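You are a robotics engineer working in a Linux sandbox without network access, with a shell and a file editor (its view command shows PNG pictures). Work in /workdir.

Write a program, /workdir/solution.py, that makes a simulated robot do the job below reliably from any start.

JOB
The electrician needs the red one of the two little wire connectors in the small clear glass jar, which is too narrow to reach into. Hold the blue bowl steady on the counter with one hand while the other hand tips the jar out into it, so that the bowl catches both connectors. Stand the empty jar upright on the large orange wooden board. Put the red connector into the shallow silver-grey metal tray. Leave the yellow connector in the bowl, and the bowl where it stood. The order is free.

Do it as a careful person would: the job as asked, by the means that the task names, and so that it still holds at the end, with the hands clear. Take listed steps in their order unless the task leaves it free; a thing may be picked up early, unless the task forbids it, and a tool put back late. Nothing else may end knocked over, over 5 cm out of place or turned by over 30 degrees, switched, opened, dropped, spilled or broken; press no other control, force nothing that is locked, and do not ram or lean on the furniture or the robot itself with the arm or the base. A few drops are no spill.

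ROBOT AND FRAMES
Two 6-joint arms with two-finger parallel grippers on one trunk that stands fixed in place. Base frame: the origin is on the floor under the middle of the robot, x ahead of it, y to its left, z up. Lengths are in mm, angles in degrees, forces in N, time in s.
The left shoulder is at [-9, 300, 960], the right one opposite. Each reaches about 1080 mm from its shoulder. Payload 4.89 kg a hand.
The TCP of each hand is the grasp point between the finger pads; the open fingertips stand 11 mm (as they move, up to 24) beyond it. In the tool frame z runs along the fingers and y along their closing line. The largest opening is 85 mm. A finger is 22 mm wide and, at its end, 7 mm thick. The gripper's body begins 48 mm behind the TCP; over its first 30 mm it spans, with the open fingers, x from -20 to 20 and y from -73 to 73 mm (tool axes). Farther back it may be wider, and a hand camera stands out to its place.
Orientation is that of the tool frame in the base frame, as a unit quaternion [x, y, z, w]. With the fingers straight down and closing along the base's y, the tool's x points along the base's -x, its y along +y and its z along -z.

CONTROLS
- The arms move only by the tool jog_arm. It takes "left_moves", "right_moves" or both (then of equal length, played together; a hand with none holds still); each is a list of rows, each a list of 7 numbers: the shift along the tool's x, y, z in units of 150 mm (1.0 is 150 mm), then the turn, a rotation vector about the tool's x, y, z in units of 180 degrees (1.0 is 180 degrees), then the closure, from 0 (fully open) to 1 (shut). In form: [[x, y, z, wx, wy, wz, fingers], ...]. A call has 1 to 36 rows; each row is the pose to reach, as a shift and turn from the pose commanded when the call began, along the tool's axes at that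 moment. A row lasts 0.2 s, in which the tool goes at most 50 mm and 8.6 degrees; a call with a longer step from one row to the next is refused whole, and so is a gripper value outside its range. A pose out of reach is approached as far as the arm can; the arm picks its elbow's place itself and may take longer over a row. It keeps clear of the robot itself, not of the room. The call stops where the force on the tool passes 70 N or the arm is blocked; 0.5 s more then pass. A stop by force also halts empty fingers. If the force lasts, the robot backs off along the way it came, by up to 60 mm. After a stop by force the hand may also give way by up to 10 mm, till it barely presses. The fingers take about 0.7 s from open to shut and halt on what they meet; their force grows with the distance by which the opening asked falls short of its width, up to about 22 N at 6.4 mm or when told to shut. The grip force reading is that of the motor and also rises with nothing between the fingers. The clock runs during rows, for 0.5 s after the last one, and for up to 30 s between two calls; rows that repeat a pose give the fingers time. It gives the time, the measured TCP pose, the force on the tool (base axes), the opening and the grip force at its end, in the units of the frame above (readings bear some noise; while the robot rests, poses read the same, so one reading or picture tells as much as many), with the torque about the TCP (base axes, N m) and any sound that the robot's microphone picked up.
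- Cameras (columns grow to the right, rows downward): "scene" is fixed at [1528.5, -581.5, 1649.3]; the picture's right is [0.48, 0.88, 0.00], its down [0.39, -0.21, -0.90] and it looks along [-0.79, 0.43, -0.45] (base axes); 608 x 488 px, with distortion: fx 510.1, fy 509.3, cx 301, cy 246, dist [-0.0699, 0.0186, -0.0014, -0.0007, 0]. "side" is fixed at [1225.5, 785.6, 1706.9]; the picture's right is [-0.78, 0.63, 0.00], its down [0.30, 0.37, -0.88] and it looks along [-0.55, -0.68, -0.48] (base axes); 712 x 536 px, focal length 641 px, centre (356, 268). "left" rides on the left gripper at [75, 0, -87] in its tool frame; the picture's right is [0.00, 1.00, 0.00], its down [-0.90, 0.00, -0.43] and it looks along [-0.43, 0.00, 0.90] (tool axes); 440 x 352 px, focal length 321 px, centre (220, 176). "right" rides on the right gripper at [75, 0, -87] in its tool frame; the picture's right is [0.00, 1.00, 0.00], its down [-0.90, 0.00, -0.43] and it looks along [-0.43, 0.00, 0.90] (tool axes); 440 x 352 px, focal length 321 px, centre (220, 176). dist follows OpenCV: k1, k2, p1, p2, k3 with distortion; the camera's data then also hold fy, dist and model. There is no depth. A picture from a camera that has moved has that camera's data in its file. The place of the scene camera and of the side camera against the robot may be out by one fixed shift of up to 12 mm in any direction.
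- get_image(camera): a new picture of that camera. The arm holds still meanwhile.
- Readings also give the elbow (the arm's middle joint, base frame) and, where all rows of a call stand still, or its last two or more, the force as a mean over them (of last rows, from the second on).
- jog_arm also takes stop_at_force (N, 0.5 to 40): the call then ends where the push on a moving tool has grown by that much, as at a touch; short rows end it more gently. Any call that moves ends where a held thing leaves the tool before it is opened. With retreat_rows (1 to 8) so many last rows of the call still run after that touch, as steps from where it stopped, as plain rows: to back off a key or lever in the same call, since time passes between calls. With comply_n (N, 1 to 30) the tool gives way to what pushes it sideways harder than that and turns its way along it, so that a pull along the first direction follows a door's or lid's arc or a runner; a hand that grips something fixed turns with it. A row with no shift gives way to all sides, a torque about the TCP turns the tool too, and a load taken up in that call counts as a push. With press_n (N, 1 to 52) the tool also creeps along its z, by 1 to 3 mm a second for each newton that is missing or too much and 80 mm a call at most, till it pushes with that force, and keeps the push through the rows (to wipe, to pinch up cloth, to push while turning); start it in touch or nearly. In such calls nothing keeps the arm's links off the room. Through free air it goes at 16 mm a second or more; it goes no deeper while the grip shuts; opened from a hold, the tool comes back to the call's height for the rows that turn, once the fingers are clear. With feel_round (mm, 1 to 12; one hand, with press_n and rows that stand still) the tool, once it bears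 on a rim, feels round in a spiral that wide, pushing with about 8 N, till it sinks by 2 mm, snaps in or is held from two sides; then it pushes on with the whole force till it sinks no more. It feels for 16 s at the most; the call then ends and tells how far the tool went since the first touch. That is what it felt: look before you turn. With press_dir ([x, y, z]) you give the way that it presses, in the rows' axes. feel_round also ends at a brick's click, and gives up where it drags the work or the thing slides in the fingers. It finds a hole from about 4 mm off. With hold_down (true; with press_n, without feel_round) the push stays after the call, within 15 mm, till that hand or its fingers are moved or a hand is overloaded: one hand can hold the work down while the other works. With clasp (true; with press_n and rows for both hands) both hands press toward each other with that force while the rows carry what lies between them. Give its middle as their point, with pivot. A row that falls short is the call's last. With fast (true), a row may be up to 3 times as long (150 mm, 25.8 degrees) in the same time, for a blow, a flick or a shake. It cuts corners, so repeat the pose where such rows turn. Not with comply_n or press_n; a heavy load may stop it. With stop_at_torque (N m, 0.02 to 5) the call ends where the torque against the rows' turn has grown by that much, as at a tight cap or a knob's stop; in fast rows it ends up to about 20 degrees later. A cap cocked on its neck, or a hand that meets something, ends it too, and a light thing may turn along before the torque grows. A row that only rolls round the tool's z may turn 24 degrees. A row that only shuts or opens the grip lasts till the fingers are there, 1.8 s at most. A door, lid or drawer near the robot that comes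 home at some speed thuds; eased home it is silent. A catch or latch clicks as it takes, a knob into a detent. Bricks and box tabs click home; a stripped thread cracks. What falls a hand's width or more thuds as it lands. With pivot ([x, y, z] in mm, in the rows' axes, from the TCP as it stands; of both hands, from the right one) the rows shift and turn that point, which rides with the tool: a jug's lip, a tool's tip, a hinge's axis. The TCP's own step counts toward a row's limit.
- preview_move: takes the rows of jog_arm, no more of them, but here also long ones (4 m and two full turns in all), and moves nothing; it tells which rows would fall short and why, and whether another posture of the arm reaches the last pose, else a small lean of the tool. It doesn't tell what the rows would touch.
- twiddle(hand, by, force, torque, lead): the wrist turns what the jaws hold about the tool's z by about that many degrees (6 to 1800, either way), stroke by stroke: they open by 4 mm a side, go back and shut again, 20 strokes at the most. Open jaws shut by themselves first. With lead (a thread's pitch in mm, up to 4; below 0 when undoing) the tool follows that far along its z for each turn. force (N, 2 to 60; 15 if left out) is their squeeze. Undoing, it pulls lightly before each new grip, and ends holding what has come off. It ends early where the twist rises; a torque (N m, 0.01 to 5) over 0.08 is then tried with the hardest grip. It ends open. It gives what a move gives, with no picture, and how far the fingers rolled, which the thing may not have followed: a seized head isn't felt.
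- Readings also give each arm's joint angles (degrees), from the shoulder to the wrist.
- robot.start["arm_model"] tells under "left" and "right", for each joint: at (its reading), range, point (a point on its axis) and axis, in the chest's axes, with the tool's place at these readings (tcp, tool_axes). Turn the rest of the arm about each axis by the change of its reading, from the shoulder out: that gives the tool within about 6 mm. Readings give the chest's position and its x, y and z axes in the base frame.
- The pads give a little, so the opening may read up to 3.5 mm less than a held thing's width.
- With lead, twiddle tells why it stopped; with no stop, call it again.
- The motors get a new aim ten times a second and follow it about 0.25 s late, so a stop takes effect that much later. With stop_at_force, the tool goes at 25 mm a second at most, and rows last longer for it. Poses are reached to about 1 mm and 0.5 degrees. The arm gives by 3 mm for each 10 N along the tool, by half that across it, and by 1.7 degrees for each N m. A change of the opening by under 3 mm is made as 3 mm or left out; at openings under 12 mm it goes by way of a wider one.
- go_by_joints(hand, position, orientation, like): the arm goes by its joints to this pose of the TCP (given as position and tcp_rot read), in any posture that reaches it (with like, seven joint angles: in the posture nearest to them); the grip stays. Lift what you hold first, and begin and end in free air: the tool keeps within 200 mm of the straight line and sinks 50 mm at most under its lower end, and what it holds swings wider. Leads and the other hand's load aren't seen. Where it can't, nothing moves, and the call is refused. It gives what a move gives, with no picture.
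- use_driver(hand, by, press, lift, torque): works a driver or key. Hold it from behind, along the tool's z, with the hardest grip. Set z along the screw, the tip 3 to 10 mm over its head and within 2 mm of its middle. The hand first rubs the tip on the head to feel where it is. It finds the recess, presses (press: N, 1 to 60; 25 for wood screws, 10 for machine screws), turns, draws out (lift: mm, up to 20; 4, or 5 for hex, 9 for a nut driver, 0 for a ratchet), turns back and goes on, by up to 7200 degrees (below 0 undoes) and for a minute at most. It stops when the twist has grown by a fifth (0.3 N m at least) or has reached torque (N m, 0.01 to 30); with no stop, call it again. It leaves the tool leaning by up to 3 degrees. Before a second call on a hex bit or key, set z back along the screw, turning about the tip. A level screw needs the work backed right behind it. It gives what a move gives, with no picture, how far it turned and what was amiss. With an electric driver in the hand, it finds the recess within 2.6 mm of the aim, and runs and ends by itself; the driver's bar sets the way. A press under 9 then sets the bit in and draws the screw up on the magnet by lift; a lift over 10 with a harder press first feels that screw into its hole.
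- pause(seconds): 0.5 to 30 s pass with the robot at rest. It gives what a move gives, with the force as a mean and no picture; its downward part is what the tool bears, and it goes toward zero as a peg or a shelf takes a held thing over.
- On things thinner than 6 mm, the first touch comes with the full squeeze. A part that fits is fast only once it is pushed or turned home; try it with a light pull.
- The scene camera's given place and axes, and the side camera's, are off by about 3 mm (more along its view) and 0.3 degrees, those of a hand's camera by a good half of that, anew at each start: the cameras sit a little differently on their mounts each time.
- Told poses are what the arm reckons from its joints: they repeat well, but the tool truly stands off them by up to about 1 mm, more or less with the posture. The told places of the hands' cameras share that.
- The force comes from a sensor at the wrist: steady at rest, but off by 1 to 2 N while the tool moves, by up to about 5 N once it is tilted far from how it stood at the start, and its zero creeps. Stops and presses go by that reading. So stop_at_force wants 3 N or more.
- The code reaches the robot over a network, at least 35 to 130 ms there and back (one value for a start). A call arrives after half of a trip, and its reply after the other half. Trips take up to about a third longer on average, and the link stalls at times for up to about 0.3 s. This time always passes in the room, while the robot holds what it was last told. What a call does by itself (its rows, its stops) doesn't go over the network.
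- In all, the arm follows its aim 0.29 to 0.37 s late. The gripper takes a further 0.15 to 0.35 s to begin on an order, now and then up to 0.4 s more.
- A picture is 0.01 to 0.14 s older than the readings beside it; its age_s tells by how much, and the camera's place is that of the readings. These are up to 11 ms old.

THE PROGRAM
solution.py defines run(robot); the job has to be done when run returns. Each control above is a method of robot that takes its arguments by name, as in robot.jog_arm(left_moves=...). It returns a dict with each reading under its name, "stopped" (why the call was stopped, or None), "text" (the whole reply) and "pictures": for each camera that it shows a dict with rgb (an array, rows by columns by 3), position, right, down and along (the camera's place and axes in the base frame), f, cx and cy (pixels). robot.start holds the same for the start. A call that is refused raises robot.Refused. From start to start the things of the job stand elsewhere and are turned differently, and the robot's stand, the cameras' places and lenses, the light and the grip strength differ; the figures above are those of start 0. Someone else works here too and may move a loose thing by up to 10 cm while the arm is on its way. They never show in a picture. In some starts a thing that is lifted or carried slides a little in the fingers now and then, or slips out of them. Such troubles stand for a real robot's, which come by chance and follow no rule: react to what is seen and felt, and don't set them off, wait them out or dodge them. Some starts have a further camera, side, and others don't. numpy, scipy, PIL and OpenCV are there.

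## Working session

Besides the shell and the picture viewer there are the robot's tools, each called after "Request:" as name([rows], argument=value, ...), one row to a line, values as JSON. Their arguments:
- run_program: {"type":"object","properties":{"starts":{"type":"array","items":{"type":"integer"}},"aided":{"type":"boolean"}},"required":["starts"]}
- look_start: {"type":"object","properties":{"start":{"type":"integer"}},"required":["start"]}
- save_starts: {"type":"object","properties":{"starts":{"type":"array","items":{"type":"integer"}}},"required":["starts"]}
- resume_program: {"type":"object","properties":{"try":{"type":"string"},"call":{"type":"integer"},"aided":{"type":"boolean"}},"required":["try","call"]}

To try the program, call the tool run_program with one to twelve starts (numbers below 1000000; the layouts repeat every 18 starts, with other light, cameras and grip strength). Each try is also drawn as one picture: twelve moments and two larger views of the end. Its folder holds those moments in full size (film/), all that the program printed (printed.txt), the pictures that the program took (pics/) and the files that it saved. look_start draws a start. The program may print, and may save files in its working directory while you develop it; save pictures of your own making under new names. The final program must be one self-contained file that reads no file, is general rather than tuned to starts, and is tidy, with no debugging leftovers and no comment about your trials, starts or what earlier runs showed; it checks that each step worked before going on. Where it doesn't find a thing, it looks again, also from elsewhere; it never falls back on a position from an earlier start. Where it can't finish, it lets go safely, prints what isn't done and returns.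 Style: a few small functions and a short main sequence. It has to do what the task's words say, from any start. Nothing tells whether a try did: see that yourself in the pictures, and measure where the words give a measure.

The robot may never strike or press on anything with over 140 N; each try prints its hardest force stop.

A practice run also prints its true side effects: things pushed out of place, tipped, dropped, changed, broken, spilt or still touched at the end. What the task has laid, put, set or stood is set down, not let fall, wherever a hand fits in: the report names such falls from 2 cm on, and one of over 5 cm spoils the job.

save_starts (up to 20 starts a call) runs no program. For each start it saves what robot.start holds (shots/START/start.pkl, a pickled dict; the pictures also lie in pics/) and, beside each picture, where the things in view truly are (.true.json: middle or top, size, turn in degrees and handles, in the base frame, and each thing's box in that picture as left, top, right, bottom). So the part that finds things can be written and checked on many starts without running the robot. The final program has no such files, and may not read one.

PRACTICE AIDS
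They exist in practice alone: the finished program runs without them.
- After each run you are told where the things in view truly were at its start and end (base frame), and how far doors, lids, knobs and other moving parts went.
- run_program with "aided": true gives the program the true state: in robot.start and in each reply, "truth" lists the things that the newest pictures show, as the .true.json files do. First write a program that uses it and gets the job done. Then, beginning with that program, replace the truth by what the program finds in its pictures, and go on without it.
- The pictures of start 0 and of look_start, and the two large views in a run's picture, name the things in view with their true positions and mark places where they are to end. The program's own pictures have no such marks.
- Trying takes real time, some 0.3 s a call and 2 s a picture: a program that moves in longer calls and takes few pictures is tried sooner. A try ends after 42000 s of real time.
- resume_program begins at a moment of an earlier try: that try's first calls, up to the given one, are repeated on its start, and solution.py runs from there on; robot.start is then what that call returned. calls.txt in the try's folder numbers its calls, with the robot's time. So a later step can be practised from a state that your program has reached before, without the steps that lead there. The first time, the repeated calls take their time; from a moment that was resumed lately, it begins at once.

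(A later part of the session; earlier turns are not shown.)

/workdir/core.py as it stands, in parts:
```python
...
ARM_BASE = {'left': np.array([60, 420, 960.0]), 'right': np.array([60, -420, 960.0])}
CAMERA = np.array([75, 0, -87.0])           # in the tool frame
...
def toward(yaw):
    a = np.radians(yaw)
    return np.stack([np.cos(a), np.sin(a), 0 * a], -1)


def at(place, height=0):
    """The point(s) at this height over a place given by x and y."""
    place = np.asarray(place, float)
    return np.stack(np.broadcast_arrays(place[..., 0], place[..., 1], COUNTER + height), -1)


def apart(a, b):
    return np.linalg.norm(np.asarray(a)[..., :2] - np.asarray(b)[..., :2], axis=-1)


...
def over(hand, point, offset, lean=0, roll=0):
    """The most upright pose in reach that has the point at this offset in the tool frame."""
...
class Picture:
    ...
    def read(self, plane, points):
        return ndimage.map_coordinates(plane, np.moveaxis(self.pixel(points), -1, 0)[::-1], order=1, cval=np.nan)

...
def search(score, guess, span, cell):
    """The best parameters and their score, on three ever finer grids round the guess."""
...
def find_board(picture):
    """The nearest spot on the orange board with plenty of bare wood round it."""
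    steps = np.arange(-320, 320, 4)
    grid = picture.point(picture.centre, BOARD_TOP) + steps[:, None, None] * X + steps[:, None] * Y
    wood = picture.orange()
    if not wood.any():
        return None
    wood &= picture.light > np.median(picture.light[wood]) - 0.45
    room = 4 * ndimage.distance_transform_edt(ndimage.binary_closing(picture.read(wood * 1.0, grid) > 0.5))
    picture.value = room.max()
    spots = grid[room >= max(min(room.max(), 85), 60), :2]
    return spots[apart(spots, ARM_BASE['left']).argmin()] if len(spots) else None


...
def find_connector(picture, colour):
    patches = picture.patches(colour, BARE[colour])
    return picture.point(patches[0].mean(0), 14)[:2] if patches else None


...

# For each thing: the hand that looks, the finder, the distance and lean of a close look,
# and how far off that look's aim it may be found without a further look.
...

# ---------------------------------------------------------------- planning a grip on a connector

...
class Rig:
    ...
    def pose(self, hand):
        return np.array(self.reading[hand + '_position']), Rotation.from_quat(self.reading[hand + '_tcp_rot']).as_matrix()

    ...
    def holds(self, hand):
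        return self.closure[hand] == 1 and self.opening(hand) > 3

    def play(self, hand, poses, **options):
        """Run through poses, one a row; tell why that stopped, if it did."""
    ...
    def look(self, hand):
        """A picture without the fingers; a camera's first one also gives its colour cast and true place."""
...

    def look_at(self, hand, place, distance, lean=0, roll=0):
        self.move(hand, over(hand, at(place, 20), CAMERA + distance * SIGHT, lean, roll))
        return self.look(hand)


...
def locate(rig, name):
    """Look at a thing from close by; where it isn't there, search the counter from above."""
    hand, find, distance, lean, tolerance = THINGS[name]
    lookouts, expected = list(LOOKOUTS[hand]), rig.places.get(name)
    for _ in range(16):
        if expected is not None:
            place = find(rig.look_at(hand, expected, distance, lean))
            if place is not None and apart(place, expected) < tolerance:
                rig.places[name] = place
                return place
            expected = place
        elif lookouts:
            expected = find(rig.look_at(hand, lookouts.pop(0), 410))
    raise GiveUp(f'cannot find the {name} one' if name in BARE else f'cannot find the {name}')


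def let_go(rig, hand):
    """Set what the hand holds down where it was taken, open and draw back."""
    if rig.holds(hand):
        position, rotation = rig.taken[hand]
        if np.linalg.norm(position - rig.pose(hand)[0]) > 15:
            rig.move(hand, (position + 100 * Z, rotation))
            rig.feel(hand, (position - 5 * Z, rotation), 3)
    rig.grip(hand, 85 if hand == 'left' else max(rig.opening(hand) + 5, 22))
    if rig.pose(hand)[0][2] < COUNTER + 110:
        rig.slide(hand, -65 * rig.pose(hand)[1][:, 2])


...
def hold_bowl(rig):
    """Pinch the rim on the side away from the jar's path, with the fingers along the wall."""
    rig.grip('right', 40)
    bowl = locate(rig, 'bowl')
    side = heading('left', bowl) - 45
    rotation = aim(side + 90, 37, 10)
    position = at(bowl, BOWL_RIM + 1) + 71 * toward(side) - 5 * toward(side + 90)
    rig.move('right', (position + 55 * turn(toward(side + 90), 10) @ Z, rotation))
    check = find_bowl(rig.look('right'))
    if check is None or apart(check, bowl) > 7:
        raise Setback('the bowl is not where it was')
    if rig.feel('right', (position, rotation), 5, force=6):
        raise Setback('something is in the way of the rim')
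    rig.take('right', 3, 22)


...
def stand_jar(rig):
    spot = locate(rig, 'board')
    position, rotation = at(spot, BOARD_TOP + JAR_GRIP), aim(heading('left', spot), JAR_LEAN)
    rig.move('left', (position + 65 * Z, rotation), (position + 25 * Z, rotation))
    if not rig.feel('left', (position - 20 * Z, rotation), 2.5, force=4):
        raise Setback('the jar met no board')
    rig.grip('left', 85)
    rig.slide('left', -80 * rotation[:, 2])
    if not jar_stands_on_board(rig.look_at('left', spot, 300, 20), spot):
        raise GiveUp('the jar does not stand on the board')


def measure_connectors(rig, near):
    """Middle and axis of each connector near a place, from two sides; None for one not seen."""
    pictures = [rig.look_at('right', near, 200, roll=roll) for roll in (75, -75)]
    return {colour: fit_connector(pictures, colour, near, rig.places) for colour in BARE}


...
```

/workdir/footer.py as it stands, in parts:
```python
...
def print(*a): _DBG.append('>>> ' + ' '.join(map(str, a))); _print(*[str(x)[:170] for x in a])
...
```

View /workdir/runs/008_start8/film.png

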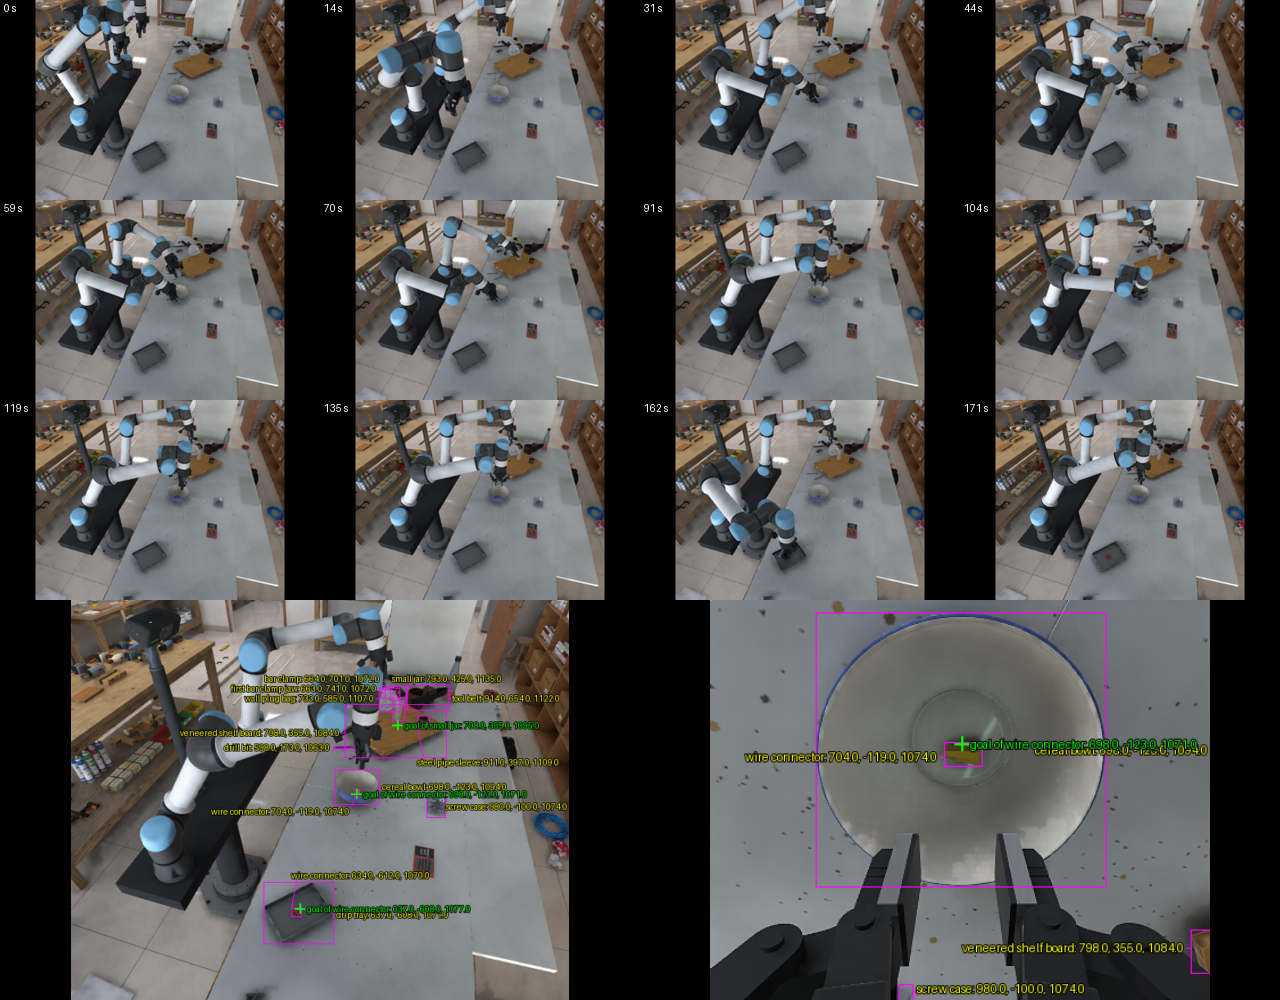

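```bash
cd /workdir && python - <<'E'
s=open('core.py').read()
def rep(a,b):
    global s
    assert a in s,a
    s=s.replace(a,b)
rep('''    """The nearest spot on the orange board with plenty of bare wood round it."""''','''    """The most central spot on the orange board that has bare wood all round it."""''')
rep("""    spots = grid[room >= max(min(room.max(), 85), 60), :2]
    return spots[apart(spots, ARM_BASE['left']).argmin()] if len(spots) else None""",
"""    spots = grid[room > 60, :2]
    return spots[apart(spots, grid[room > 0].mean(0)).argmin()] if len(spots) else None""")
a=s.index('# For each thing');b=s.index('# ---------------------------------------------------------------- planning')
s=s[:a]+'''# For each thing: the hand that looks, the finder, a close look (height aimed at, distance, lean),
# and how far from the expected place it may be found without a further look.
THINGS = {'jar': ('left', find_jar, (20, 260, 25), 45),
          'board': ('left', find_board, (150, 290, 0), 200),
          'bowl': ('right', find_bowl, (20, 270, 0), 45),
          'tray': ('right', find_tray, (40, 270, 0), 45),
          'red': ('right', lambda picture: find_connector(picture, 'red'), (20, 240, 0), 60),
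          'yellow': ('right', lambda picture: find_connector(picture, 'yellow'), (20, 240, 0), 60)}


'''+s[b:]
rep("hand, find, distance, lean, tolerance = THINGS[name]","hand, find, close_look, tolerance = THINGS[name]")
rep("rig.look_at(hand, expected, distance, lean)","rig.look_at(hand, expected, *close_look)")
rep("lookouts.pop(0), 410)","lookouts.pop(0), 20, 410)")
rep("def look_at(self, hand, place, distance, lean=0, roll=0):","def look_at(self, hand, place, height, distance, lean=0, roll=0):")
rep("over(hand, at(place, 20), CAMERA","over(hand, at(place, height), CAMERA")
rep("rig.look_at('left', spot, 300, 20)","rig.look_at('left', spot, 50, 270, 20)")
rep("rig.look_at('right', near, 200, roll=roll)","rig.look_at('right', near, 20, 200, roll=roll)")
rep("""    if rig.holds(hand):
        position, rotation = rig.taken[hand]""","""    rig.play(hand, [rig.pose(hand)] * 4)
    if rig.holds(hand):
        position, rotation = rig.taken[hand]""")
rep("+ 71 * toward(side)","+ 73 * toward(side)")
open('core.py','w').write(s)
E
cat core.py footer.py > solution.py
cat > rep.py <<'E'
"""short per-try digest from dbg.txt"""
import sys,re,glob,numpy as np
for d in sorted(glob.glob(sys.argv[1]),key=lambda d:int(d.split('start')[-1])):
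    L=open(d+'/dbg.txt').read().split('\n');o=[];first={};last={}
    for l in L:
        if 'plan_grip' in l:o.append('r'+l.split('(')[1][:4])
        elif l.startswith('>>>') and 'Done' not in l:o.append('<'+l[4:90]+'>')
        elif 'stopped in' in l and 'changed by as much' not in l:o.append('STOP@'+' '.join(l.split()[:3]))
        elif re.search(r'find_\w+ \w* None',l):o.append('no-'+l.split()[0][5:]+l.split()[1].replace('None',''))
        elif 'LOOK' in l:
            for n,c in re.findall(r'(jar|bowl|tray)(\[[^]]*\])',l):
                c=np.array(eval(c));first.setdefault(n,c)
                if n in last and np.abs(c-last[n])[:2].max()>15 and (n!='jar' or c[2]<1110):o.append(f'MOVED {n}{(c-last[n]).tolist()}@{l.split()[0]}')
                last[n]=c
    print(d.split('start')[-1],' '.join(o),'| bowl',(last['bowl']-first['bowl'])[:2] if 'bowl' in last else '',L[-2][:12])
E
```

```text
(no output)
```

Request:
run_program(starts=[4,18,19,20,21,22,23,24,25,26,27,28], aided=true)

```text
start 4: the program ran to its end; ended at 124 s after 71 calls; force stops 0; side effects: none; picture: runs/009_start4/film.png
truly, at the start (base frame, mm): cereal bowl middle [794.0, -128.0, 1094.0], turned -180.0 degrees; small jar middle [710.0, 200.0, 1103.0], turned -90.0 degrees; veneered shelf board middle [848.0, 505.0, 1084.0], turned -130.0 degrees; wire connector middle [710.0, 208.0, 1076.0], turned -90.0 degrees; drip tray middle [731.0, -416.0, 1071.0], turned -58.0 degrees; wire connector middle [710.0, 192.0, 1076.0], turned -90.0 degrees
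truly, at the end (base frame, mm): cereal bowl middle [799.0, -126.0, 1094.0], turned 176.0 degrees; small jar middle [884.0, 571.0, 1135.0], turned -51.0 degrees; veneered shelf board middle [848.0, 505.0, 1084.0], turned -130.0 degrees; wire connector middle [722.0, -417.0, 1070.0], turned 123.0 degrees; drip tray middle [731.0, -416.0, 1071.0], turned -58.0 degrees; wire connector middle [787.0, -146.0, 1074.0], turned 173.0 degrees; steel pipe sleeve middle [961.0, 547.0, 1109.0], turned -90.0 degrees; wall plug bag middle [783.0, 735.0, 1107.0], turned -130.0 degrees; bit pack middle [1000.0, -200.0, 1065.0], turned -90.0 degrees; screw bag middle [639.0, 732.0, 1080.0], turned -125.0 degrees; screw case middle [1030.0, 50.0, 1074.0], turned -90.0 degrees; tool belt middle [964.0, 804.0, 1122.0], turned -132.0 degrees; drill bit middle [648.0, 323.0, 1063.0], turned -160.0 degrees; drill bit middle [711.0, 276.0, 1063.0], turned -130.0 degrees; bar clamp middle [714.0, 851.0, 1072.0], turned -152.0 degrees; first bar clamp jaw middle [713.0, 891.0, 1072.0], slid to 0.0 (shut -44.0, open 130.0)
truly, parts that move: first bar clamp jaw slides from -44 (shut) to 130 (open) mm: 0 at the start, 0 to 0 on the way, 0 at the end
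Done.

start 18: the program ran to its end; ended at 126 s after 69 calls; force stops 0; side effects: none; picture: runs/009_start18/film.png
truly, at the start (base frame, mm): cereal bowl middle [799.0, -277.0, 1094.0], turned 38.0 degrees; small jar middle [710.0, 0.0, 1103.0], turned -90.0 degrees; veneered shelf board middle [848.0, 305.0, 1084.0], turned -130.0 degrees; wire connector middle [710.0, 8.0, 1076.0], turned -90.0 degrees; drip tray middle [739.0, -510.0, 1071.0], turned 48.0 degrees; wire connector middle [710.0, -8.0, 1076.0], turned -90.0 degrees; drill bit middle [648.0, 123.0, 1063.0], turned -160.0 degrees
truly, at the end (base frame, mm): cereal bowl middle [800.0, -278.0, 1094.0], turned 36.0 degrees; small jar middle [857.0, 325.0, 1135.0], turned -50.0 degrees; veneered shelf board middle [848.0, 305.0, 1084.0], turned -130.0 degrees; wire connector middle [741.0, -513.0, 1070.0], turned 2.0 degrees; drip tray middle [739.0, -510.0, 1071.0], turned 48.0 degrees; wire connector middle [805.0, -264.0, 1074.0], turned 97.0 degrees; steel pipe sleeve middle [961.0, 347.0, 1109.0], turned -90.0 degrees; wall plug bag middle [783.0, 535.0, 1107.0], turned -130.0 degrees; bit pack middle [1000.0, -400.0, 1065.0], turned -90.0 degrees; screw case middle [1030.0, -150.0, 1074.0], turned -90.0 degrees; screw bag middle [639.0, 532.0, 1080.0], turned -125.0 degrees; drill bit middle [648.0, 123.0, 1063.0], turned -160.0 degrees; drill bit middle [711.0, 75.0, 1063.0], turned -130.0 degrees; tool belt middle [964.0, 604.0, 1122.0], turned -132.0 degrees; first bar clamp jaw middle [713.0, 691.0, 1072.0], slid to 0.0 (shut -44.0, open 130.0); bar clamp middle [714.0, 651.0, 1072.0], turned -152.0 degrees
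truly, parts that move: first bar clamp jaw slides from -44 (shut) to 130 (open) mm: 0 at the start, 0 to 0 on the way, 0 at the end
Done.

start 19: the program ran to its end; ended at 121 s after 69 calls; force stops 0; side effects: none; picture: runs/009_start19/film.png
truly, at the start (base frame, mm): cereal bowl middle [693.0, -67.0, 1094.0], turned -19.0 degrees; small jar middle [710.0, 100.0, 1103.0], turned -90.0 degrees; veneered shelf board middle [848.0, 405.0, 1084.0], turned -130.0 degrees; wire connector middle [710.0, 108.0, 1076.0], turned -90.0 degrees; drip tray middle [610.0, -365.0, 1071.0], turned 4.0 degrees; wire connector middle [710.0, 92.0, 1076.0], turned -90.0 degrees; drill bit middle [648.0, 223.0, 1063.0], turned -160.0 degrees
truly, at the end (base frame, mm): cereal bowl middle [696.0, -66.0, 1094.0], turned -22.0 degrees; small jar middle [860.0, 459.0, 1135.0], turned -47.0 degrees; veneered shelf board middle [848.0, 405.0, 1084.0], turned -130.0 degrees; wire connector middle [609.0, -361.0, 1070.0], turned 63.0 degrees; drip tray middle [610.0, -365.0, 1071.0], turned 4.0 degrees; wire connector middle [704.0, -81.0, 1074.0], turned -84.0 degrees; plywood offcut middle [846.0, 417.0, 1068.0], turned -132.0 degrees; steel pipe sleeve middle [961.0, 447.0, 1109.0], turned -90.0 degrees; wall plug bag middle [783.0, 635.0, 1107.0], turned -130.0 degrees; drill bit middle [711.0, 176.0, 1063.0], turned -130.0 degrees; screw bag middle [639.0, 632.0, 1080.0], turned -125.0 degrees; drill bit middle [648.0, 223.0, 1063.0], turned -160.0 degrees; first bar clamp release middle [726.0, 753.0, 1072.0], slid to -0.0 (shut 0.0, open 5.0); tool belt middle [964.0, 704.0, 1122.0], turned -132.0 degrees; screw case middle [1030.0, -50.0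, 1074.0], turned -90.0 degrees; bar clamp middle [714.0, 751.0, 1072.0], turned -152.0 degrees
truly, parts that move: first bar clamp release slides from 0 (shut) to 5 (open) mm: -0 at the start, -0 to -0 on the way, -0 at the end; first bar clamp jaw slides from -44 (shut) to 130 (open) mm: 0 at the start, 0 to 0 on the way, 0 at the end
Done.

start 20: the program ran to its end; ended at 319 s after 164 calls; force stops 0; side effects: none; picture: runs/009_start20/film.png
truly, at the start (base frame, mm): cereal bowl middle [747.0, -166.0, 1094.0], turned 162.0 degrees; small jar middle [710.0, 100.0, 1103.0], turned -90.0 degrees; veneered shelf board middle [848.0, 405.0, 1084.0], turned -130.0 degrees; wire connector middle [710.0, 108.0, 1076.0], turned -90.0 degrees; drip tray middle [744.0, -370.0, 1071.0], turned -40.0 degrees; wire connector middle [710.0, 92.0, 1076.0], turned -90.0 degrees
truly, at the end (base frame, mm): cereal bowl middle [751.0, -165.0, 1094.0], turned 161.0 degrees; small jar middle [860.0, 428.0, 1135.0], turned -53.0 degrees; veneered shelf board middle [848.0, 405.0, 1084.0], turned -130.0 degrees; wire connector middle [730.0, -370.0, 1070.0], turned 12.0 degrees; drip tray middle [744.0, -370.0, 1071.0], turned -40.0 degrees; wire connector middle [742.0, -185.0, 1074.0], turned 115.0 degrees; steel pipe sleeve middle [961.0, 447.0, 1109.0], turned -90.0 degrees; wall plug bag middle [783.0, 635.0, 1107.0], turned -130.0 degrees; screw bag middle [639.0, 632.0, 1080.0], turned -125.0 degrees; drill bit middle [648.0, 223.0, 1063.0], turned -160.0 degrees; bit pack middle [1000.0, -300.0, 1065.0], turned -90.0 degrees; drill bit middle [711.0, 175.0, 1063.0], turned -130.0 degrees; screw case middle [1030.0, -50.0, 1074.0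], turned -90.0 degrees; first bar clamp release middle [726.0, 752.0, 1072.0], slid to -0.0 (shut 0.0, open 5.0); tool belt middle [964.0, 704.0, 1122.0], turned -132.0 degrees; bar clamp middle [714.0, 751.0, 1072.0], turned -152.0 degrees
truly, parts that move: first bar clamp release slides from 0 (shut) to 5 (open) mm: -0 at the start, -0 to -0 on the way, -0 at the end; first bar clamp jaw slides from -44 (shut) to 130 (open) mm: 0 at the start, 0 to 0 on the way, 0 at the end
sort_connectors: the other connector had to be moved aside
sort_connectors: the right hand was stopped or lost its hold (stopped in row 3 (right hand): the held thing left the tool; the commanded pose is now the measured one)
sort_connectors: the right hand shut to 6.8 mm
sort_connectors: the right hand was stopped or lost its hold (stopped in row 3 (right hand): the held thing left the tool; the commanded pose is now the measured one)
sort_connectors: the other connector had to be moved aside
Done.

start 21: the program ran to its end; ended at 124 s after 69 calls; force stops 0; side effects: none; picture: runs/009_start21/film.png
truly, at the start (base frame, mm): cereal bowl middle [688.0, -42.0, 1094.0], turned -51.0 degrees; small jar middle [710.0, 100.0, 1103.0], turned -90.0 degrees; veneered shelf board middle [848.0, 405.0, 1084.0], turned -130.0 degrees; wire connector middle [710.0, 108.0, 1076.0], turned -90.0 degrees; drip tray middle [636.0, -335.0, 1071.0], turned 43.0 degrees; wire connector middle [710.0, 92.0, 1076.0], turned -90.0 degrees
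truly, at the end (base frame, mm): cereal bowl middle [689.0, -42.0, 1094.0], turned -52.0 degrees; small jar middle [874.0, 426.0, 1135.0], turned -53.0 degrees; veneered shelf board middle [848.0, 405.0, 1084.0], turned -130.0 degrees; wire connector middle [624.0, -338.0, 1070.0], turned 6.0 degrees; drip tray middle [636.0, -335.0, 1071.0], turned 43.0 degrees; wire connector middle [686.0, -36.0, 1074.0], turned -165.0 degrees; steel pipe sleeve middle [961.0, 447.0, 1109.0], turned -90.0 degrees; drill bit middle [711.0, 176.0, 1063.0], turned -130.0 degrees; wall plug bag middle [783.0, 635.0, 1107.0], turned -130.0 degrees; drill bit middle [648.0, 223.0, 1063.0], turned -160.0 degrees; screw bag middle [639.0, 632.0, 1080.0], turned -125.0 degrees; screw case middle [1030.0, -50.0, 1074.0], turned -90.0 degrees; tool belt middle [964.0, 704.0, 1122.0], turned -132.0 degrees; first bar clamp release middle [726.0, 753.0, 1072.0], slid to -0.0 (shut 0.0, open 5.0); bar clamp middle [714.0, 751.0, 1072.0], turned -152.0 degrees; first bar clamp jaw middle [713.0, 791.0, 1072.0], slid to 0.0 (shut -44.0, open 130.0)
truly, parts that move: first bar clamp release slides from 0 (shut) to 5 (open) mm: -0 at the start, -0 to -0 on the way, -0 at the end; first bar clamp jaw slides from -44 (shut) to 130 (open) mm: 0 at the start, 0 to 0 on the way, 0 at the end
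Done.

start 22: the program ran to its end; ended at 131 s after 71 calls; force stops 0; side effects: none; picture: runs/009_start22/film.png
truly, at the start (base frame, mm): cereal bowl middle [794.0, -128.0, 1094.0], turned 180.0 degrees; small jar middle [710.0, 200.0, 1103.0], turned -90.0 degrees; veneered shelf board middle [848.0, 505.0, 1084.0], turned -130.0 degrees; wire connector middle [710.0, 208.0, 1076.0], turned -90.0 degrees; drip tray middle [731.0, -416.0, 1071.0], turned -58.0 degrees; wire connector middle [710.0, 192.0, 1076.0], turned -90.0 degrees
truly, at the end (base frame, mm): cereal bowl middle [799.0, -125.0, 1094.0], turned 176.0 degrees; small jar middle [879.0, 539.0, 1135.0], turned -49.0 degrees; veneered shelf board middle [848.0, 505.0, 1084.0], turned -130.0 degrees; wire connector middle [730.0, -419.0, 1070.0], turned -85.0 degrees; drip tray middle [731.0, -416.0, 1071.0], turned -58.0 degrees; wire connector middle [795.0, -127.0, 1074.0], turned 123.0 degrees; steel pipe sleeve middle [961.0, 547.0, 1109.0], turned -90.0 degrees; wall plug bag middle [783.0, 735.0, 1107.0], turned -130.0 degrees; bit pack middle [1000.0, -200.0, 1065.0], turned -90.0 degrees; screw bag middle [639.0, 732.0, 1080.0], turned -125.0 degrees; drill bit middle [648.0, 323.0, 1063.0], turned -160.0 degrees; drill bit middle [711.0, 275.0, 1063.0], turned -130.0 degrees; screw case middle [1030.0, 50.0, 1074.0], turned -90.0 degrees; tool belt middle [964.0, 804.0, 1122.0], turned -132.0 degrees; first bar clamp release middle [726.0, 852.0, 1072.0], slid to -0.0 (shut 0.0, open 5.0); bar clamp middle [714.0, 851.0, 1072.0], turned -152.0 degrees
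truly, parts that move: first bar clamp release slides from 0 (shut) to 5 (open) mm: -0 at the start, -0 to -0 on the way, -0 at the end; far first counter drawer slides from 0 (shut) to 300 (open) mm: 0 at the start, 0 to 0 on the way, 0 at the end
Done.

start 23: the program ran to its end; ended at 222 s after 124 calls; force stops 0; side effects: none; picture: runs/009_start23/film.png
truly, at the start (base frame, mm): cereal bowl middle [760.0, -222.0, 1094.0], turned -4.0 degrees; small jar middle [610.0, 0.0, 1103.0], turned -90.0 degrees; veneered shelf board middle [748.0, 305.0, 1084.0], turned -130.0 degrees; wire connector middle [610.0, 8.0, 1076.0], turned -90.0 degrees; drip tray middle [595.0, -620.0, 1071.0], turned 140.0 degrees; wire connector middle [610.0, -8.0, 1076.0], turned -90.0 degrees; drill bit middle [548.0, 123.0, 1063.0], turned -160.0 degrees; drill bit middle [611.0, 75.0, 1063.0], turned -130.0 degrees
truly, at the end (base frame, mm): cereal bowl middle [763.0, -220.0, 1094.0], turned -7.0 degrees; small jar middle [764.0, 380.0, 1135.0], turned -36.0 degrees; veneered shelf board middle [748.0, 305.0, 1084.0], turned -130.0 degrees; wire connector middle [587.0, -616.0, 1070.0], turned 66.0 degrees; drip tray middle [595.0, -620.0, 1071.0], turned 140.0 degrees; wire connector middle [774.0, -236.0, 1074.0], turned 13.0 degrees; steel pipe sleeve middle [861.0, 347.0, 1109.0], turned -90.0 degrees; wall plug bag middle [683.0, 535.0, 1107.0], turned -130.0 degrees; screw case middle [930.0, -150.0, 1074.0], turned -90.0 degrees; bit pack middle [900.0, -400.0, 1065.0], turned -90.0 degrees; screw bag middle [539.0, 532.0, 1080.0], turned -125.0 degrees; first bar clamp release middle [626.0, 652.0, 1072.0], slid to -0.0 (shut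 0.0, open 5.0); tool belt middle [864.0, 604.0, 1122.0], turned -132.0 degrees; drill bit middle [548.0, 123.0, 1063.0], turned -160.0 degrees; drill bit middle [611.0, 75.0, 1063.0], turned -130.0 degrees; bar clamp middle [614.0, 651.0, 1072.0], turned -152.0 degrees
truly, parts that move: first bar clamp release slides from 0 (shut) to 5 (open) mm: -0 at the start, -0 to -0 on the way, -0 at the end; first bar clamp jaw slides from -44 (shut) to 130 (open) mm: 0 at the start, 0 to 0 on the way, 0 at the end
sort_connectors: the right hand shut to 0.0 mm
sort_connectors: the right hand was stopped or lost its hold (stopped in row 3 (right hand): the held thing left the tool; the commanded pose is now the measured one)
sort_connectors: the right hand was stopped or lost its hold (stopped in row 3 (right hand): the held thing left the tool; the commanded pose is now the measured one)
Done.

start 24: the program ran to its end; ended at 167 s after 90 calls; force stops 0; side effects: none; picture: runs/009_start24/film.png
truly, at the start (base frame, mm): cereal bowl middle [773.0, -178.0, 1094.0], turned 45.0 degrees; small jar middle [710.0, 100.0, 1103.0], turned -90.0 degrees; veneered shelf board middle [848.0, 405.0, 1084.0], turned -130.0 degrees; wire connector middle [710.0, 108.0, 1076.0], turned -90.0 degrees; drip tray middle [685.0, -394.0, 1071.0], turned 161.0 degrees; wire connector middle [710.0, 92.0, 1076.0], turned -90.0 degrees; drill bit middle [648.0, 223.0, 1063.0], turned -160.0 degrees
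truly, at the end (base frame, mm): cereal bowl middle [772.0, -174.0, 1094.0], turned 40.0 degrees; small jar middle [871.0, 426.0, 1135.0], turned -48.0 degrees; veneered shelf board middle [848.0, 405.0, 1084.0], turned -130.0 degrees; wire connector middle [682.0, -393.0, 1070.0], turned -51.0 degrees; drip tray middle [685.0, -394.0, 1071.0], turned 161.0 degrees; wire connector middle [768.0, -165.0, 1074.0], turned 78.0 degrees; plywood offcut middle [846.0, 417.0, 1068.0], turned -132.0 degrees; steel pipe sleeve middle [961.0, 447.0, 1109.0], turned -90.0 degrees; wall plug bag middle [783.0, 635.0, 1107.0], turned -130.0 degrees; bit pack middle [1000.0, -300.0, 1065.0], turned -90.0 degrees; screw case middle [1030.0, -50.0, 1074.0], turned -90.0 degrees; screw bag middle [639.0, 632.0, 1080.0], turned -125.0 degrees; drill bit middle [648.0, 223.0, 1063.0], turned -160.0 degrees; drill bit middle [711.0, 175.0, 1063.0], turned -130.0 degrees; tool belt middle [964.0, 704.0, 1122.0], turned -132.0 degrees; bar clamp middle [714.0, 751.0, 1072.0], turned -152.0 degrees
truly, parts that move: first bar clamp jaw slides from -44 (shut) to 130 (open) mm: 0 at the start, 0 to 0 on the way, 0 at the end
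sort_connectors: the other connector had to be moved aside
Done.

start 25: the program ran to its end; ended at 128 s after 71 calls; force stops 0; side effects: none; picture: runs/009_start25/film.png
truly, at the start (base frame, mm): cereal bowl middle [644.0, 24.0, 1094.0], turned 130.0 degrees; small jar middle [710.0, 200.0, 1103.0], turned -90.0 degrees; veneered shelf board middle [848.0, 505.0, 1084.0], turned -130.0 degrees; wire connector middle [710.0, 208.0, 1076.0], turned -90.0 degrees; drip tray middle [804.0, -449.0, 1071.0], turned -106.0 degrees; wire connector middle [710.0, 192.0, 1076.0], turned -90.0 degrees
truly, at the end (base frame, mm): cereal bowl middle [647.0, 25.0, 1094.0], turned 127.0 degrees; small jar middle [881.0, 537.0, 1135.0], turned -48.0 degrees; veneered shelf board middle [848.0, 505.0, 1084.0], turned -130.0 degrees; wire connector middle [805.0, -449.0, 1070.0], turned -177.0 degrees; drip tray middle [804.0, -449.0, 1071.0], turned -106.0 degrees; wire connector middle [627.0, 24.0, 1074.0], turned 44.0 degrees; plywood offcut middle [846.0, 517.0, 1068.0], turned -132.0 degrees; steel pipe sleeve middle [961.0, 547.0, 1109.0], turned -90.0 degrees; wall plug bag middle [783.0, 735.0, 1107.0], turned -130.0 degrees; drill bit middle [711.0, 276.0, 1063.0], turned -130.0 degrees; screw bag middle [639.0, 732.0, 1080.0], turned -125.0 degrees; drill bit middle [648.0, 323.0, 1063.0], turned -160.0 degrees; tool belt middle [964.0, 804.0, 1122.0], turned -132.0 degrees; first bar clamp release middle [726.0, 853.0, 1072.0], slid to -0.0 (shut 0.0, open 5.0); screw case middle [1030.0, 50.0, 1074.0], turned -90.0 degrees; bar clamp middle [714.0, 851.0, 1072.0], turned -152.0 degrees
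truly, parts that move: first bar clamp release slides from 0 (shut) to 5 (open) mm: -0 at the start, -0 to -0 on the way, -0 at the end; first bar clamp jaw slides from -44 (shut) to 130 (open) mm: 0 at the start, 0 to 0 on the way, 0 at the end
Done.

start 26: the program ran to its end; ended at 211 s after 110 calls; force stops 0; side effects: none; picture: runs/009_start26/film.png
truly, at the start (base frame, mm): cereal bowl middle [698.0, -124.0, 1094.0], turned -174.0 degrees; small jar middle [660.0, 50.0, 1103.0], turned -90.0 degrees; veneered shelf board middle [798.0, 355.0, 1084.0], turned -130.0 degrees; wire connector middle [660.0, 58.0, 1076.0], turned -90.0 degrees; drip tray middle [637.0, -608.0, 1071.0], turned -134.0 degrees; wire connector middle [660.0, 42.0, 1076.0], turned -90.0 degrees; drill bit middle [598.0, 173.0, 1063.0], turned -160.0 degrees; drill bit middle [661.0, 126.0, 1063.0], turned -130.0 degrees
truly, at the end (base frame, mm): cereal bowl middle [701.0, -123.0, 1094.0], turned -177.0 degrees; small jar middle [807.0, 377.0, 1135.0], turned -42.0 degrees; veneered shelf board middle [798.0, 355.0, 1084.0], turned -130.0 degrees; wire connector middle [634.0, -606.0, 1070.0], turned 106.0 degrees; drip tray middle [637.0, -608.0, 1071.0], turned -134.0 degrees; wire connector middle [697.0, -109.0, 1074.0], turned 103.0 degrees; steel pipe sleeve middle [911.0, 397.0, 1109.0], turned -90.0 degrees; wall plug bag middle [733.0, 585.0, 1107.0], turned -130.0 degrees; drill bit middle [661.0, 126.0, 1063.0], turned -130.0 degrees; screw case middle [980.0, -100.0, 1074.0], turned -90.0 degrees; screw bag middle [589.0, 582.0, 1080.0], turned -125.0 degrees; drill bit middle [598.0, 173.0, 1063.0], turned -160.0 degrees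; bit pack middle [950.0, -350.0, 1065.0], turned -90.0 degrees; tool belt middle [914.0, 654.0, 1122.0], turned -132.0 degrees; first bar clamp jaw middle [663.0, 741.0, 1072.0], slid to 0.0 (shut -44.0, open 130.0); bar clamp middle [664.0, 701.0, 1072.0], turned -152.0 degrees
truly, parts that move: first bar clamp jaw slides from -44 (shut) to 130 (open) mm: 0 at the start, 0 to 0 on the way, 0 at the end
sort_connectors: the other connector had to be moved aside
sort_connectors: the right hand was stopped or lost its hold (stopped in row 3 (right hand): the held thing left the tool; the commanded pose is now the measured one)
Done.

start 27: the program ran to its end; ended at 121 s after 69 calls; force stops 0; side effects: none; picture: runs/009_start27/film.png
truly, at the start (base frame, mm): cereal bowl middle [707.0, -115.0, 1094.0], turned 155.0 degrees; small jar middle [710.0, 50.0, 1103.0], turned -90.0 degrees; veneered shelf board middle [848.0, 355.0, 1084.0], turned -130.0 degrees; wire connector middle [710.0, 58.0, 1076.0], turned -90.0 degrees; drip tray middle [799.0, -374.0, 1071.0], turned 29.0 degrees; wire connector middle [710.0, 42.0, 1076.0], turned -90.0 degrees
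truly, at the end (base frame, mm): cereal bowl middle [710.0, -114.0, 1094.0], turned 152.0 degrees; small jar middle [858.0, 373.0, 1135.0], turned -52.0 degrees; veneered shelf board middle [848.0, 355.0, 1084.0], turned -130.0 degrees; wire connector middle [802.0, -372.0, 1070.0], turned 15.0 degrees; drip tray middle [799.0, -374.0, 1071.0], turned 29.0 degrees; wire connector middle [691.0, -120.0, 1074.0], turned 2.0 degrees; plywood offcut middle [846.0, 367.0, 1068.0], turned -132.0 degrees; steel pipe sleeve middle [961.0, 397.0, 1109.0], turned -90.0 degrees; wall plug bag middle [783.0, 585.0, 1107.0], turned -130.0 degrees; drill bit middle [711.0, 125.0, 1063.0], turned -130.0 degrees; screw bag middle [639.0, 582.0, 1080.0], turned -125.0 degrees; drill bit middle [648.0, 173.0, 1063.0], turned -160.0 degrees; screw case middle [1030.0, -100.0, 1074.0], turned -90.0 degrees; tool belt middle [964.0, 654.0, 1122.0], turned -132.0 degrees; bit pack middle [1000.0, -350.0, 1065.0], turned -90.0 degrees; bar clamp middle [714.0, 701.0, 1072.0], turned -152.0 degrees
truly, parts that move: first bar clamp jaw slides from -44 (shut) to 130 (open) mm: 0 at the start, 0 to 0 on the way, 0 at the end
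Done.

start 28: the program ran to its end; ended at 164 s after 89 calls; force stops 0; side effects: none; picture: runs/009_start28/film.png
truly, at the start (base frame, mm): cereal bowl middle [685.0, -224.0, 1094.0], turned -149.0 degrees; small jar middle [710.0, 0.0, 1103.0], turned -90.0 degrees; veneered shelf board middle [848.0, 305.0, 1084.0], turned -130.0 degrees; wire connector middle [710.0, 8.0, 1076.0], turned -90.0 degrees; drip tray middle [738.0, -668.0, 1071.0], turned -16.0 degrees; wire connector middle [710.0, -8.0, 1076.0], turned -90.0 degrees; drill bit middle [648.0, 123.0, 1063.0], turned -160.0 degrees
truly, at the end (base frame, mm): cereal bowl middle [689.0, -222.0, 1094.0], turned -153.0 degrees; small jar middle [862.0, 318.0, 1135.0], turned -49.0 degrees; veneered shelf board middle [848.0, 305.0, 1084.0], turned -130.0 degrees; wire connector middle [735.0, -669.0, 1070.0], turned -111.0 degrees; drip tray middle [738.0, -668.0, 1071.0], turned -16.0 degrees; wire connector middle [710.0, -229.0, 1074.0], turned -159.0 degrees; plywood offcut middle [846.0, 317.0, 1068.0], turned -132.0 degrees; steel pipe sleeve middle [961.0, 347.0, 1109.0], turned -90.0 degrees; wall plug bag middle [783.0, 535.0, 1107.0], turned -130.0 degrees; screw bag middle [639.0, 532.0, 1080.0], turned -125.0 degrees; drill bit middle [648.0, 123.0, 1063.0], turned -160.0 degrees; drill bit middle [711.0, 76.0, 1063.0], turned -130.0 degrees; screw case middle [1030.0, -150.0, 1074.0], turned -90.0 degrees; tool belt middle [964.0, 604.0, 1122.0], turned -132.0 degrees; first bar clamp release middle [726.0, 653.0, 1072.0], slid to -0.0 (shut 0.0, open 5.0); bit pack middle [1000.0, -400.0, 1065.0], turned -90.0 degrees
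truly, parts that move: first bar clamp release slides from 0 (shut) to 5 (open) mm: -0 at the start, -0 to -0 on the way, -0 at the end
sort_connectors: the right hand was stopped or lost its hold (stopped in row 3 (right hand): the held thing left the tool; the commanded pose is now the measured one)
Done.
```

```bash
cd /workdir && python rep.py 'runs/009_*' | sed 's/sort_connectors: //g; s/<the right hand was[^>]*>/<lost>/g; s/STOP@\([0-9]*\) [^ ]* [^ ]*/STOP@\1/g' | cut -c1-260; cat > pk.py <<'E'
import sys,re
for d in sys.argv[1:]:
    print(d);L=open(d+'/dbg.txt').read().split('\n')
    for i,l in enumerate(L):
        if 'fit_connector red' in l:
            print('  ',L[i-1].split()[0],' '.join(re.findall(r'(?:bowl|connector)\[[^]]*\]t\d+',L[i-1])).replace('connector','').replace(', ',','))
        if 'fit_conn' in l or 'plan_grip' in l:print('    ',l.strip().replace('fit_connector ','').rsplit(' ',1)[0])
        if '/pick' in l and ('stopped' in l or i+1<len(L) and '/pick' not in L[i+1] or '/pick' in L[min(i+1,len(L)-1)] and '/pick' not in L[min(i+2,len(L)-1)]):print('      ',re.sub(r' t[\d.]+ \S+ r','',l).replace(', ',',')[:84])
E
python pk.py runs/009_start{23,26,28}
```

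```text
4 no-board r0.39 | bowl [5 2] >>> Done.
18 r0.25 | bowl [ 1 -1] >>> Done.
19 r0.30 | bowl [3 1] >>> Done.
20 r2.15 r0.47 <the other connector had to be moved aside> r0.16 STOP@78 <lost> r0.17 <the right hand shut to 6.8 mm> r0.22 STOP@113 <lost> r0.56 r0.05 <the other connector had to be moved aside> r0.13 | bowl [4 1] >>> Done.
21 r0.37 | bowl [1 0] >>> Done.
22 no-board r0.28 | bowl [5 3] >>> Done.
23 no-tray r0.21 STOP@58 <the right hand shut to 0.0 mm> r0.16 STOP@76 <lost> r0.38 STOP@94 <lost> r0.12 | bowl [3 2] >>> Done.
24 r0.86 r0.38 <the other connector had to be moved aside> r0.20 | bowl [-1  4] >>> Done.
25 no-board r0.08 | bowl [3 1] >>> Done.
26 no-tray r2.64 r0.28 <the other connector had to be moved aside> r0.29 STOP@80 <lost> r0.17 | bowl [3 1] >>> Done.
27 r0.23 | bowl [3 1] >>> Done.
28 no-tray r0.41 STOP@59 <lost> r0.26 | bowl [4 2] >>> Done.
runs/009_start23
   52 bowl[763,-221,1094]t0 [782,-203,1074]t99 [774,-236,1074]t99
     red ([780.78,-202.14,1076.19],[-0.72,0.69,-0.01]) val (6.51,-1.80)
     yellow ([773.23,-235.16,1076.55],[0.12,0.99,0.03]) val (10.69,-2.19)
     plan_grip  (0.21,([776.55,-205.82,1096.53],[0.24,0.14,-0.96]),33.73) val 
       56 n15 [777.4,-206.4,1096.6] op32.9 F[-0.6,-1.8,2.0] stopped in row 15 (right hand):
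       57 n2 [777.1,-206.2,1097.4] op32.9 F[-0.3,-1.1,0.9]  
       58 n2 [777.0,-207.4,1105.4] op0.0 F[-0.3,-1.2,1.9] stopped in row 2 (right hand): th
   69 bowl[763,-221,1094]t0 [775,-196,1074]t99 [774,-236,1074]t99
     red ([774.83,-195.8,1076.17],[-0.84,0.54,-0.01]) val (5.62,-1.74)
     yellow ([773.3,-234.82,1077.7],[0.15,0.9,-0.42]) val (11.68,-1.92)
     plan_grip  (0.16,([770.85,-204.41,1094.43],[0.14,0.24,-0.96]),33.23) val 
       73 n15 [771.0,-204.5,1094.3] op32.9 F[-1.0,-1.5,2.0] stopped in row 14 (right hand):
       75 n2 [771.2,-206.5,1102.9] op9.4 F[1.1,-5.4,13.5]  
       76 n7 [767.0,-211.4,1121.8] op0.0 F[-0.1,-0.7,0.5] stopped in row 3 (right hand): th
   87 bowl[763,-220,1094]t0 [766,-194,1074]t99 [774,-236,1074]t99
     red ([765.06,-193.11,1075.14],[-0.92,0.37,-0.07]) val (7.27,-1.74)
     yellow ([773.37,-234.63,1076.19],[0.13,0.99,0.01]) val (10.04,-2.18)
     plan_grip  (0.38,([765.56,-200.27,1095.86],[0.,0.14,-0.99]),34.88) val 
       91 n15 [765.5,-200.6,1095.5] op34.6 F[0.4,-1.2,1.7] stopped in row 15 (right hand): 
       93 n2 [766.8,-201.9,1104.3] op8.4 F[4.1,-3.6,14.9]  
       94 n7 [765.0,-205.3,1131.4] op0.0 F[0.2,-0.7,0.8] stopped in row 3 (right hand): the
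   105 bowl[763,-220,1094]t0 [755,-200,1074]t99 [774,-236,1074]t99
     red ([754.11,-199.35,1075.62],[-0.97,0.22,-0.08]) val (7.80,-1.82)
     yellow ([773.17,-234.42,1077.6],[0.14,0.89,-0.43]) val (15.29,-1.80)
     plan_grip  (0.12,([759.94,-203.34,1095.33],[0.,0.14,-0.99]),26.41) val 
       109 n16 [759.8,-203.7,1095.4] op26.9 F[0.4,-2.0,1.5] stopped in row 16 (right hand):
       111 n2 [760.0,-203.4,1096.4] op16.1 F[0.1,-1.3,0.3]  
       112 n7 [760.1,-213.5,1169.9] op16.1 F[0.6,-1.5,0.5]  
runs/009_start26
   52 bowl[701,-123,1094]t0 [720,-143,1074]t99 [704,-127,1074]t99
     red ([719.92,-142.48,1075.22],[-0.62,-0.74,-0.24]) val (7.67,-1.75)
     yellow ([704.69,-126.34,1077.86],[-0.25,0.86,-0.45]) val (9.14,-1.24)
     plan_grip  (2.64,([715.31,-138.58,1100.2],[0.46,-0.26,-0.85]),33.31) val 
     plan_grip  (0.28,([701.12,-129.71,1096.88],[0.,0.28,-0.96]),27.12) val 
       56 n15 [701.5,-129.2,1095.5] op27.2 F[-0.1,-0.2,0.4] stopped in row 15 (right hand):
       58 n2 [701.0,-129.2,1096.7] op13.9 F[-0.3,0.3,0.2]  
       59 n7 [701.4,-150.3,1168.6] op13.9 F[-0.1,0.6,-1.1]  
   73 bowl[701,-123,1094]t0 [720,-143,1074]t99 [697,-109,1074]t99
     red ([719.88,-142.34,1075.48],[-0.64,-0.76,-0.07]) val (7.95,-1.88)
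     yellow ([696.51,-108.69,1075.63],[-0.93,-0.35,-0.03]) val (7.96,-1.96)
     plan_grip  (0.29,([715.46,-137.07,1096.64],[0.12,-0.07,-0.99]),34.26) val 
       77 n15 [715.1,-136.5,1096.0] op34.3 F[-1.2,0.2,0.9] stopped in row 15 (right hand): 
       79 n2 [715.2,-136.1,1103.2] op13.6 F[0.5,-0.7,10.4]  
       80 n7 [711.8,-134.6,1124.9] op0.0 F[-0.4,0.0,-0.6] stopped in row 3 (right hand): th
   91 bowl[701,-123,1094]t0 [679,-134,1074]t99 [697,-109,1074]t99
     red ([679.34,-132.86,1076.59],[-0.07,-0.94,-0.35]) val (7.27,-1.17)
     yellow ([696.54,-108.9,1075.25],[-0.91,-0.33,-0.26]) val (6.34,-1.88)
     plan_grip  (0.17,([684.25,-126.49,1097.61],[-0.14,-0.24,-0.96]),24.27) val 
       97 n2 [684.1,-127.0,1096.2] op15.6 F[0.4,0.5,-0.2]  
       98 n7 [694.6,-109.8,1167.8] op15.6 F[-0.1,0.0,-1.1]  
runs/009_start28
   52 bowl[689,-222,1094]t0 [703,-201,1074]t99 [710,-229,1074]t99
     red ([702.87,-200.98,1076.24],[-0.77,0.64,0.]) val (8.27,-1.54)
     yellow ([709.36,-228.47,1078.27],[-0.14,0.87,-0.47]) val (9.99,-1.90)
     plan_grip  (0.41,([699.9,-204.87,1097.],[0.2,0.35,-0.91]),34.56) val 
       56 n15 [700.4,-204.8,1096.5] op36.1 F[0.5,-0.6,1.6] stopped in row 15 (right hand): 
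       58 n2 [700.5,-205.9,1102.9] op14.8 F[0.0,-3.2,10.2]  
       59 n6 [694.5,-215.5,1124.6] op0.0 F[0.8,-0.5,0.1] stopped in row 3 (right hand): the
   70 bowl[689,-222,1094]t0 [693,-197,1074]t99 [710,-229,1074]t99
     red ([692.42,-196.49,1075.4],[-0.89,0.38,-0.26]) val (6.23,-1.72)
     yellow ([709.49,-228.42,1076.92],[-0.16,0.9,-0.42]) val (7.37,-1.90)
     plan_grip  (0.26,([694.11,-202.86,1097.21],[0.,0.28,-0.96]),22.49) val 
       74 n15 [694.0,-202.5,1096.5] op21.6 F[-0.6,-0.5,0.5] stopped in row 15 (right hand):
       76 n2 [694.2,-202.4,1097.6] op15.7 F[-0.1,0.0,0.1]  
       77 n7 [693.8,-222.9,1169.3] op15.7 F[-0.6,0.0,-0.4]  
```

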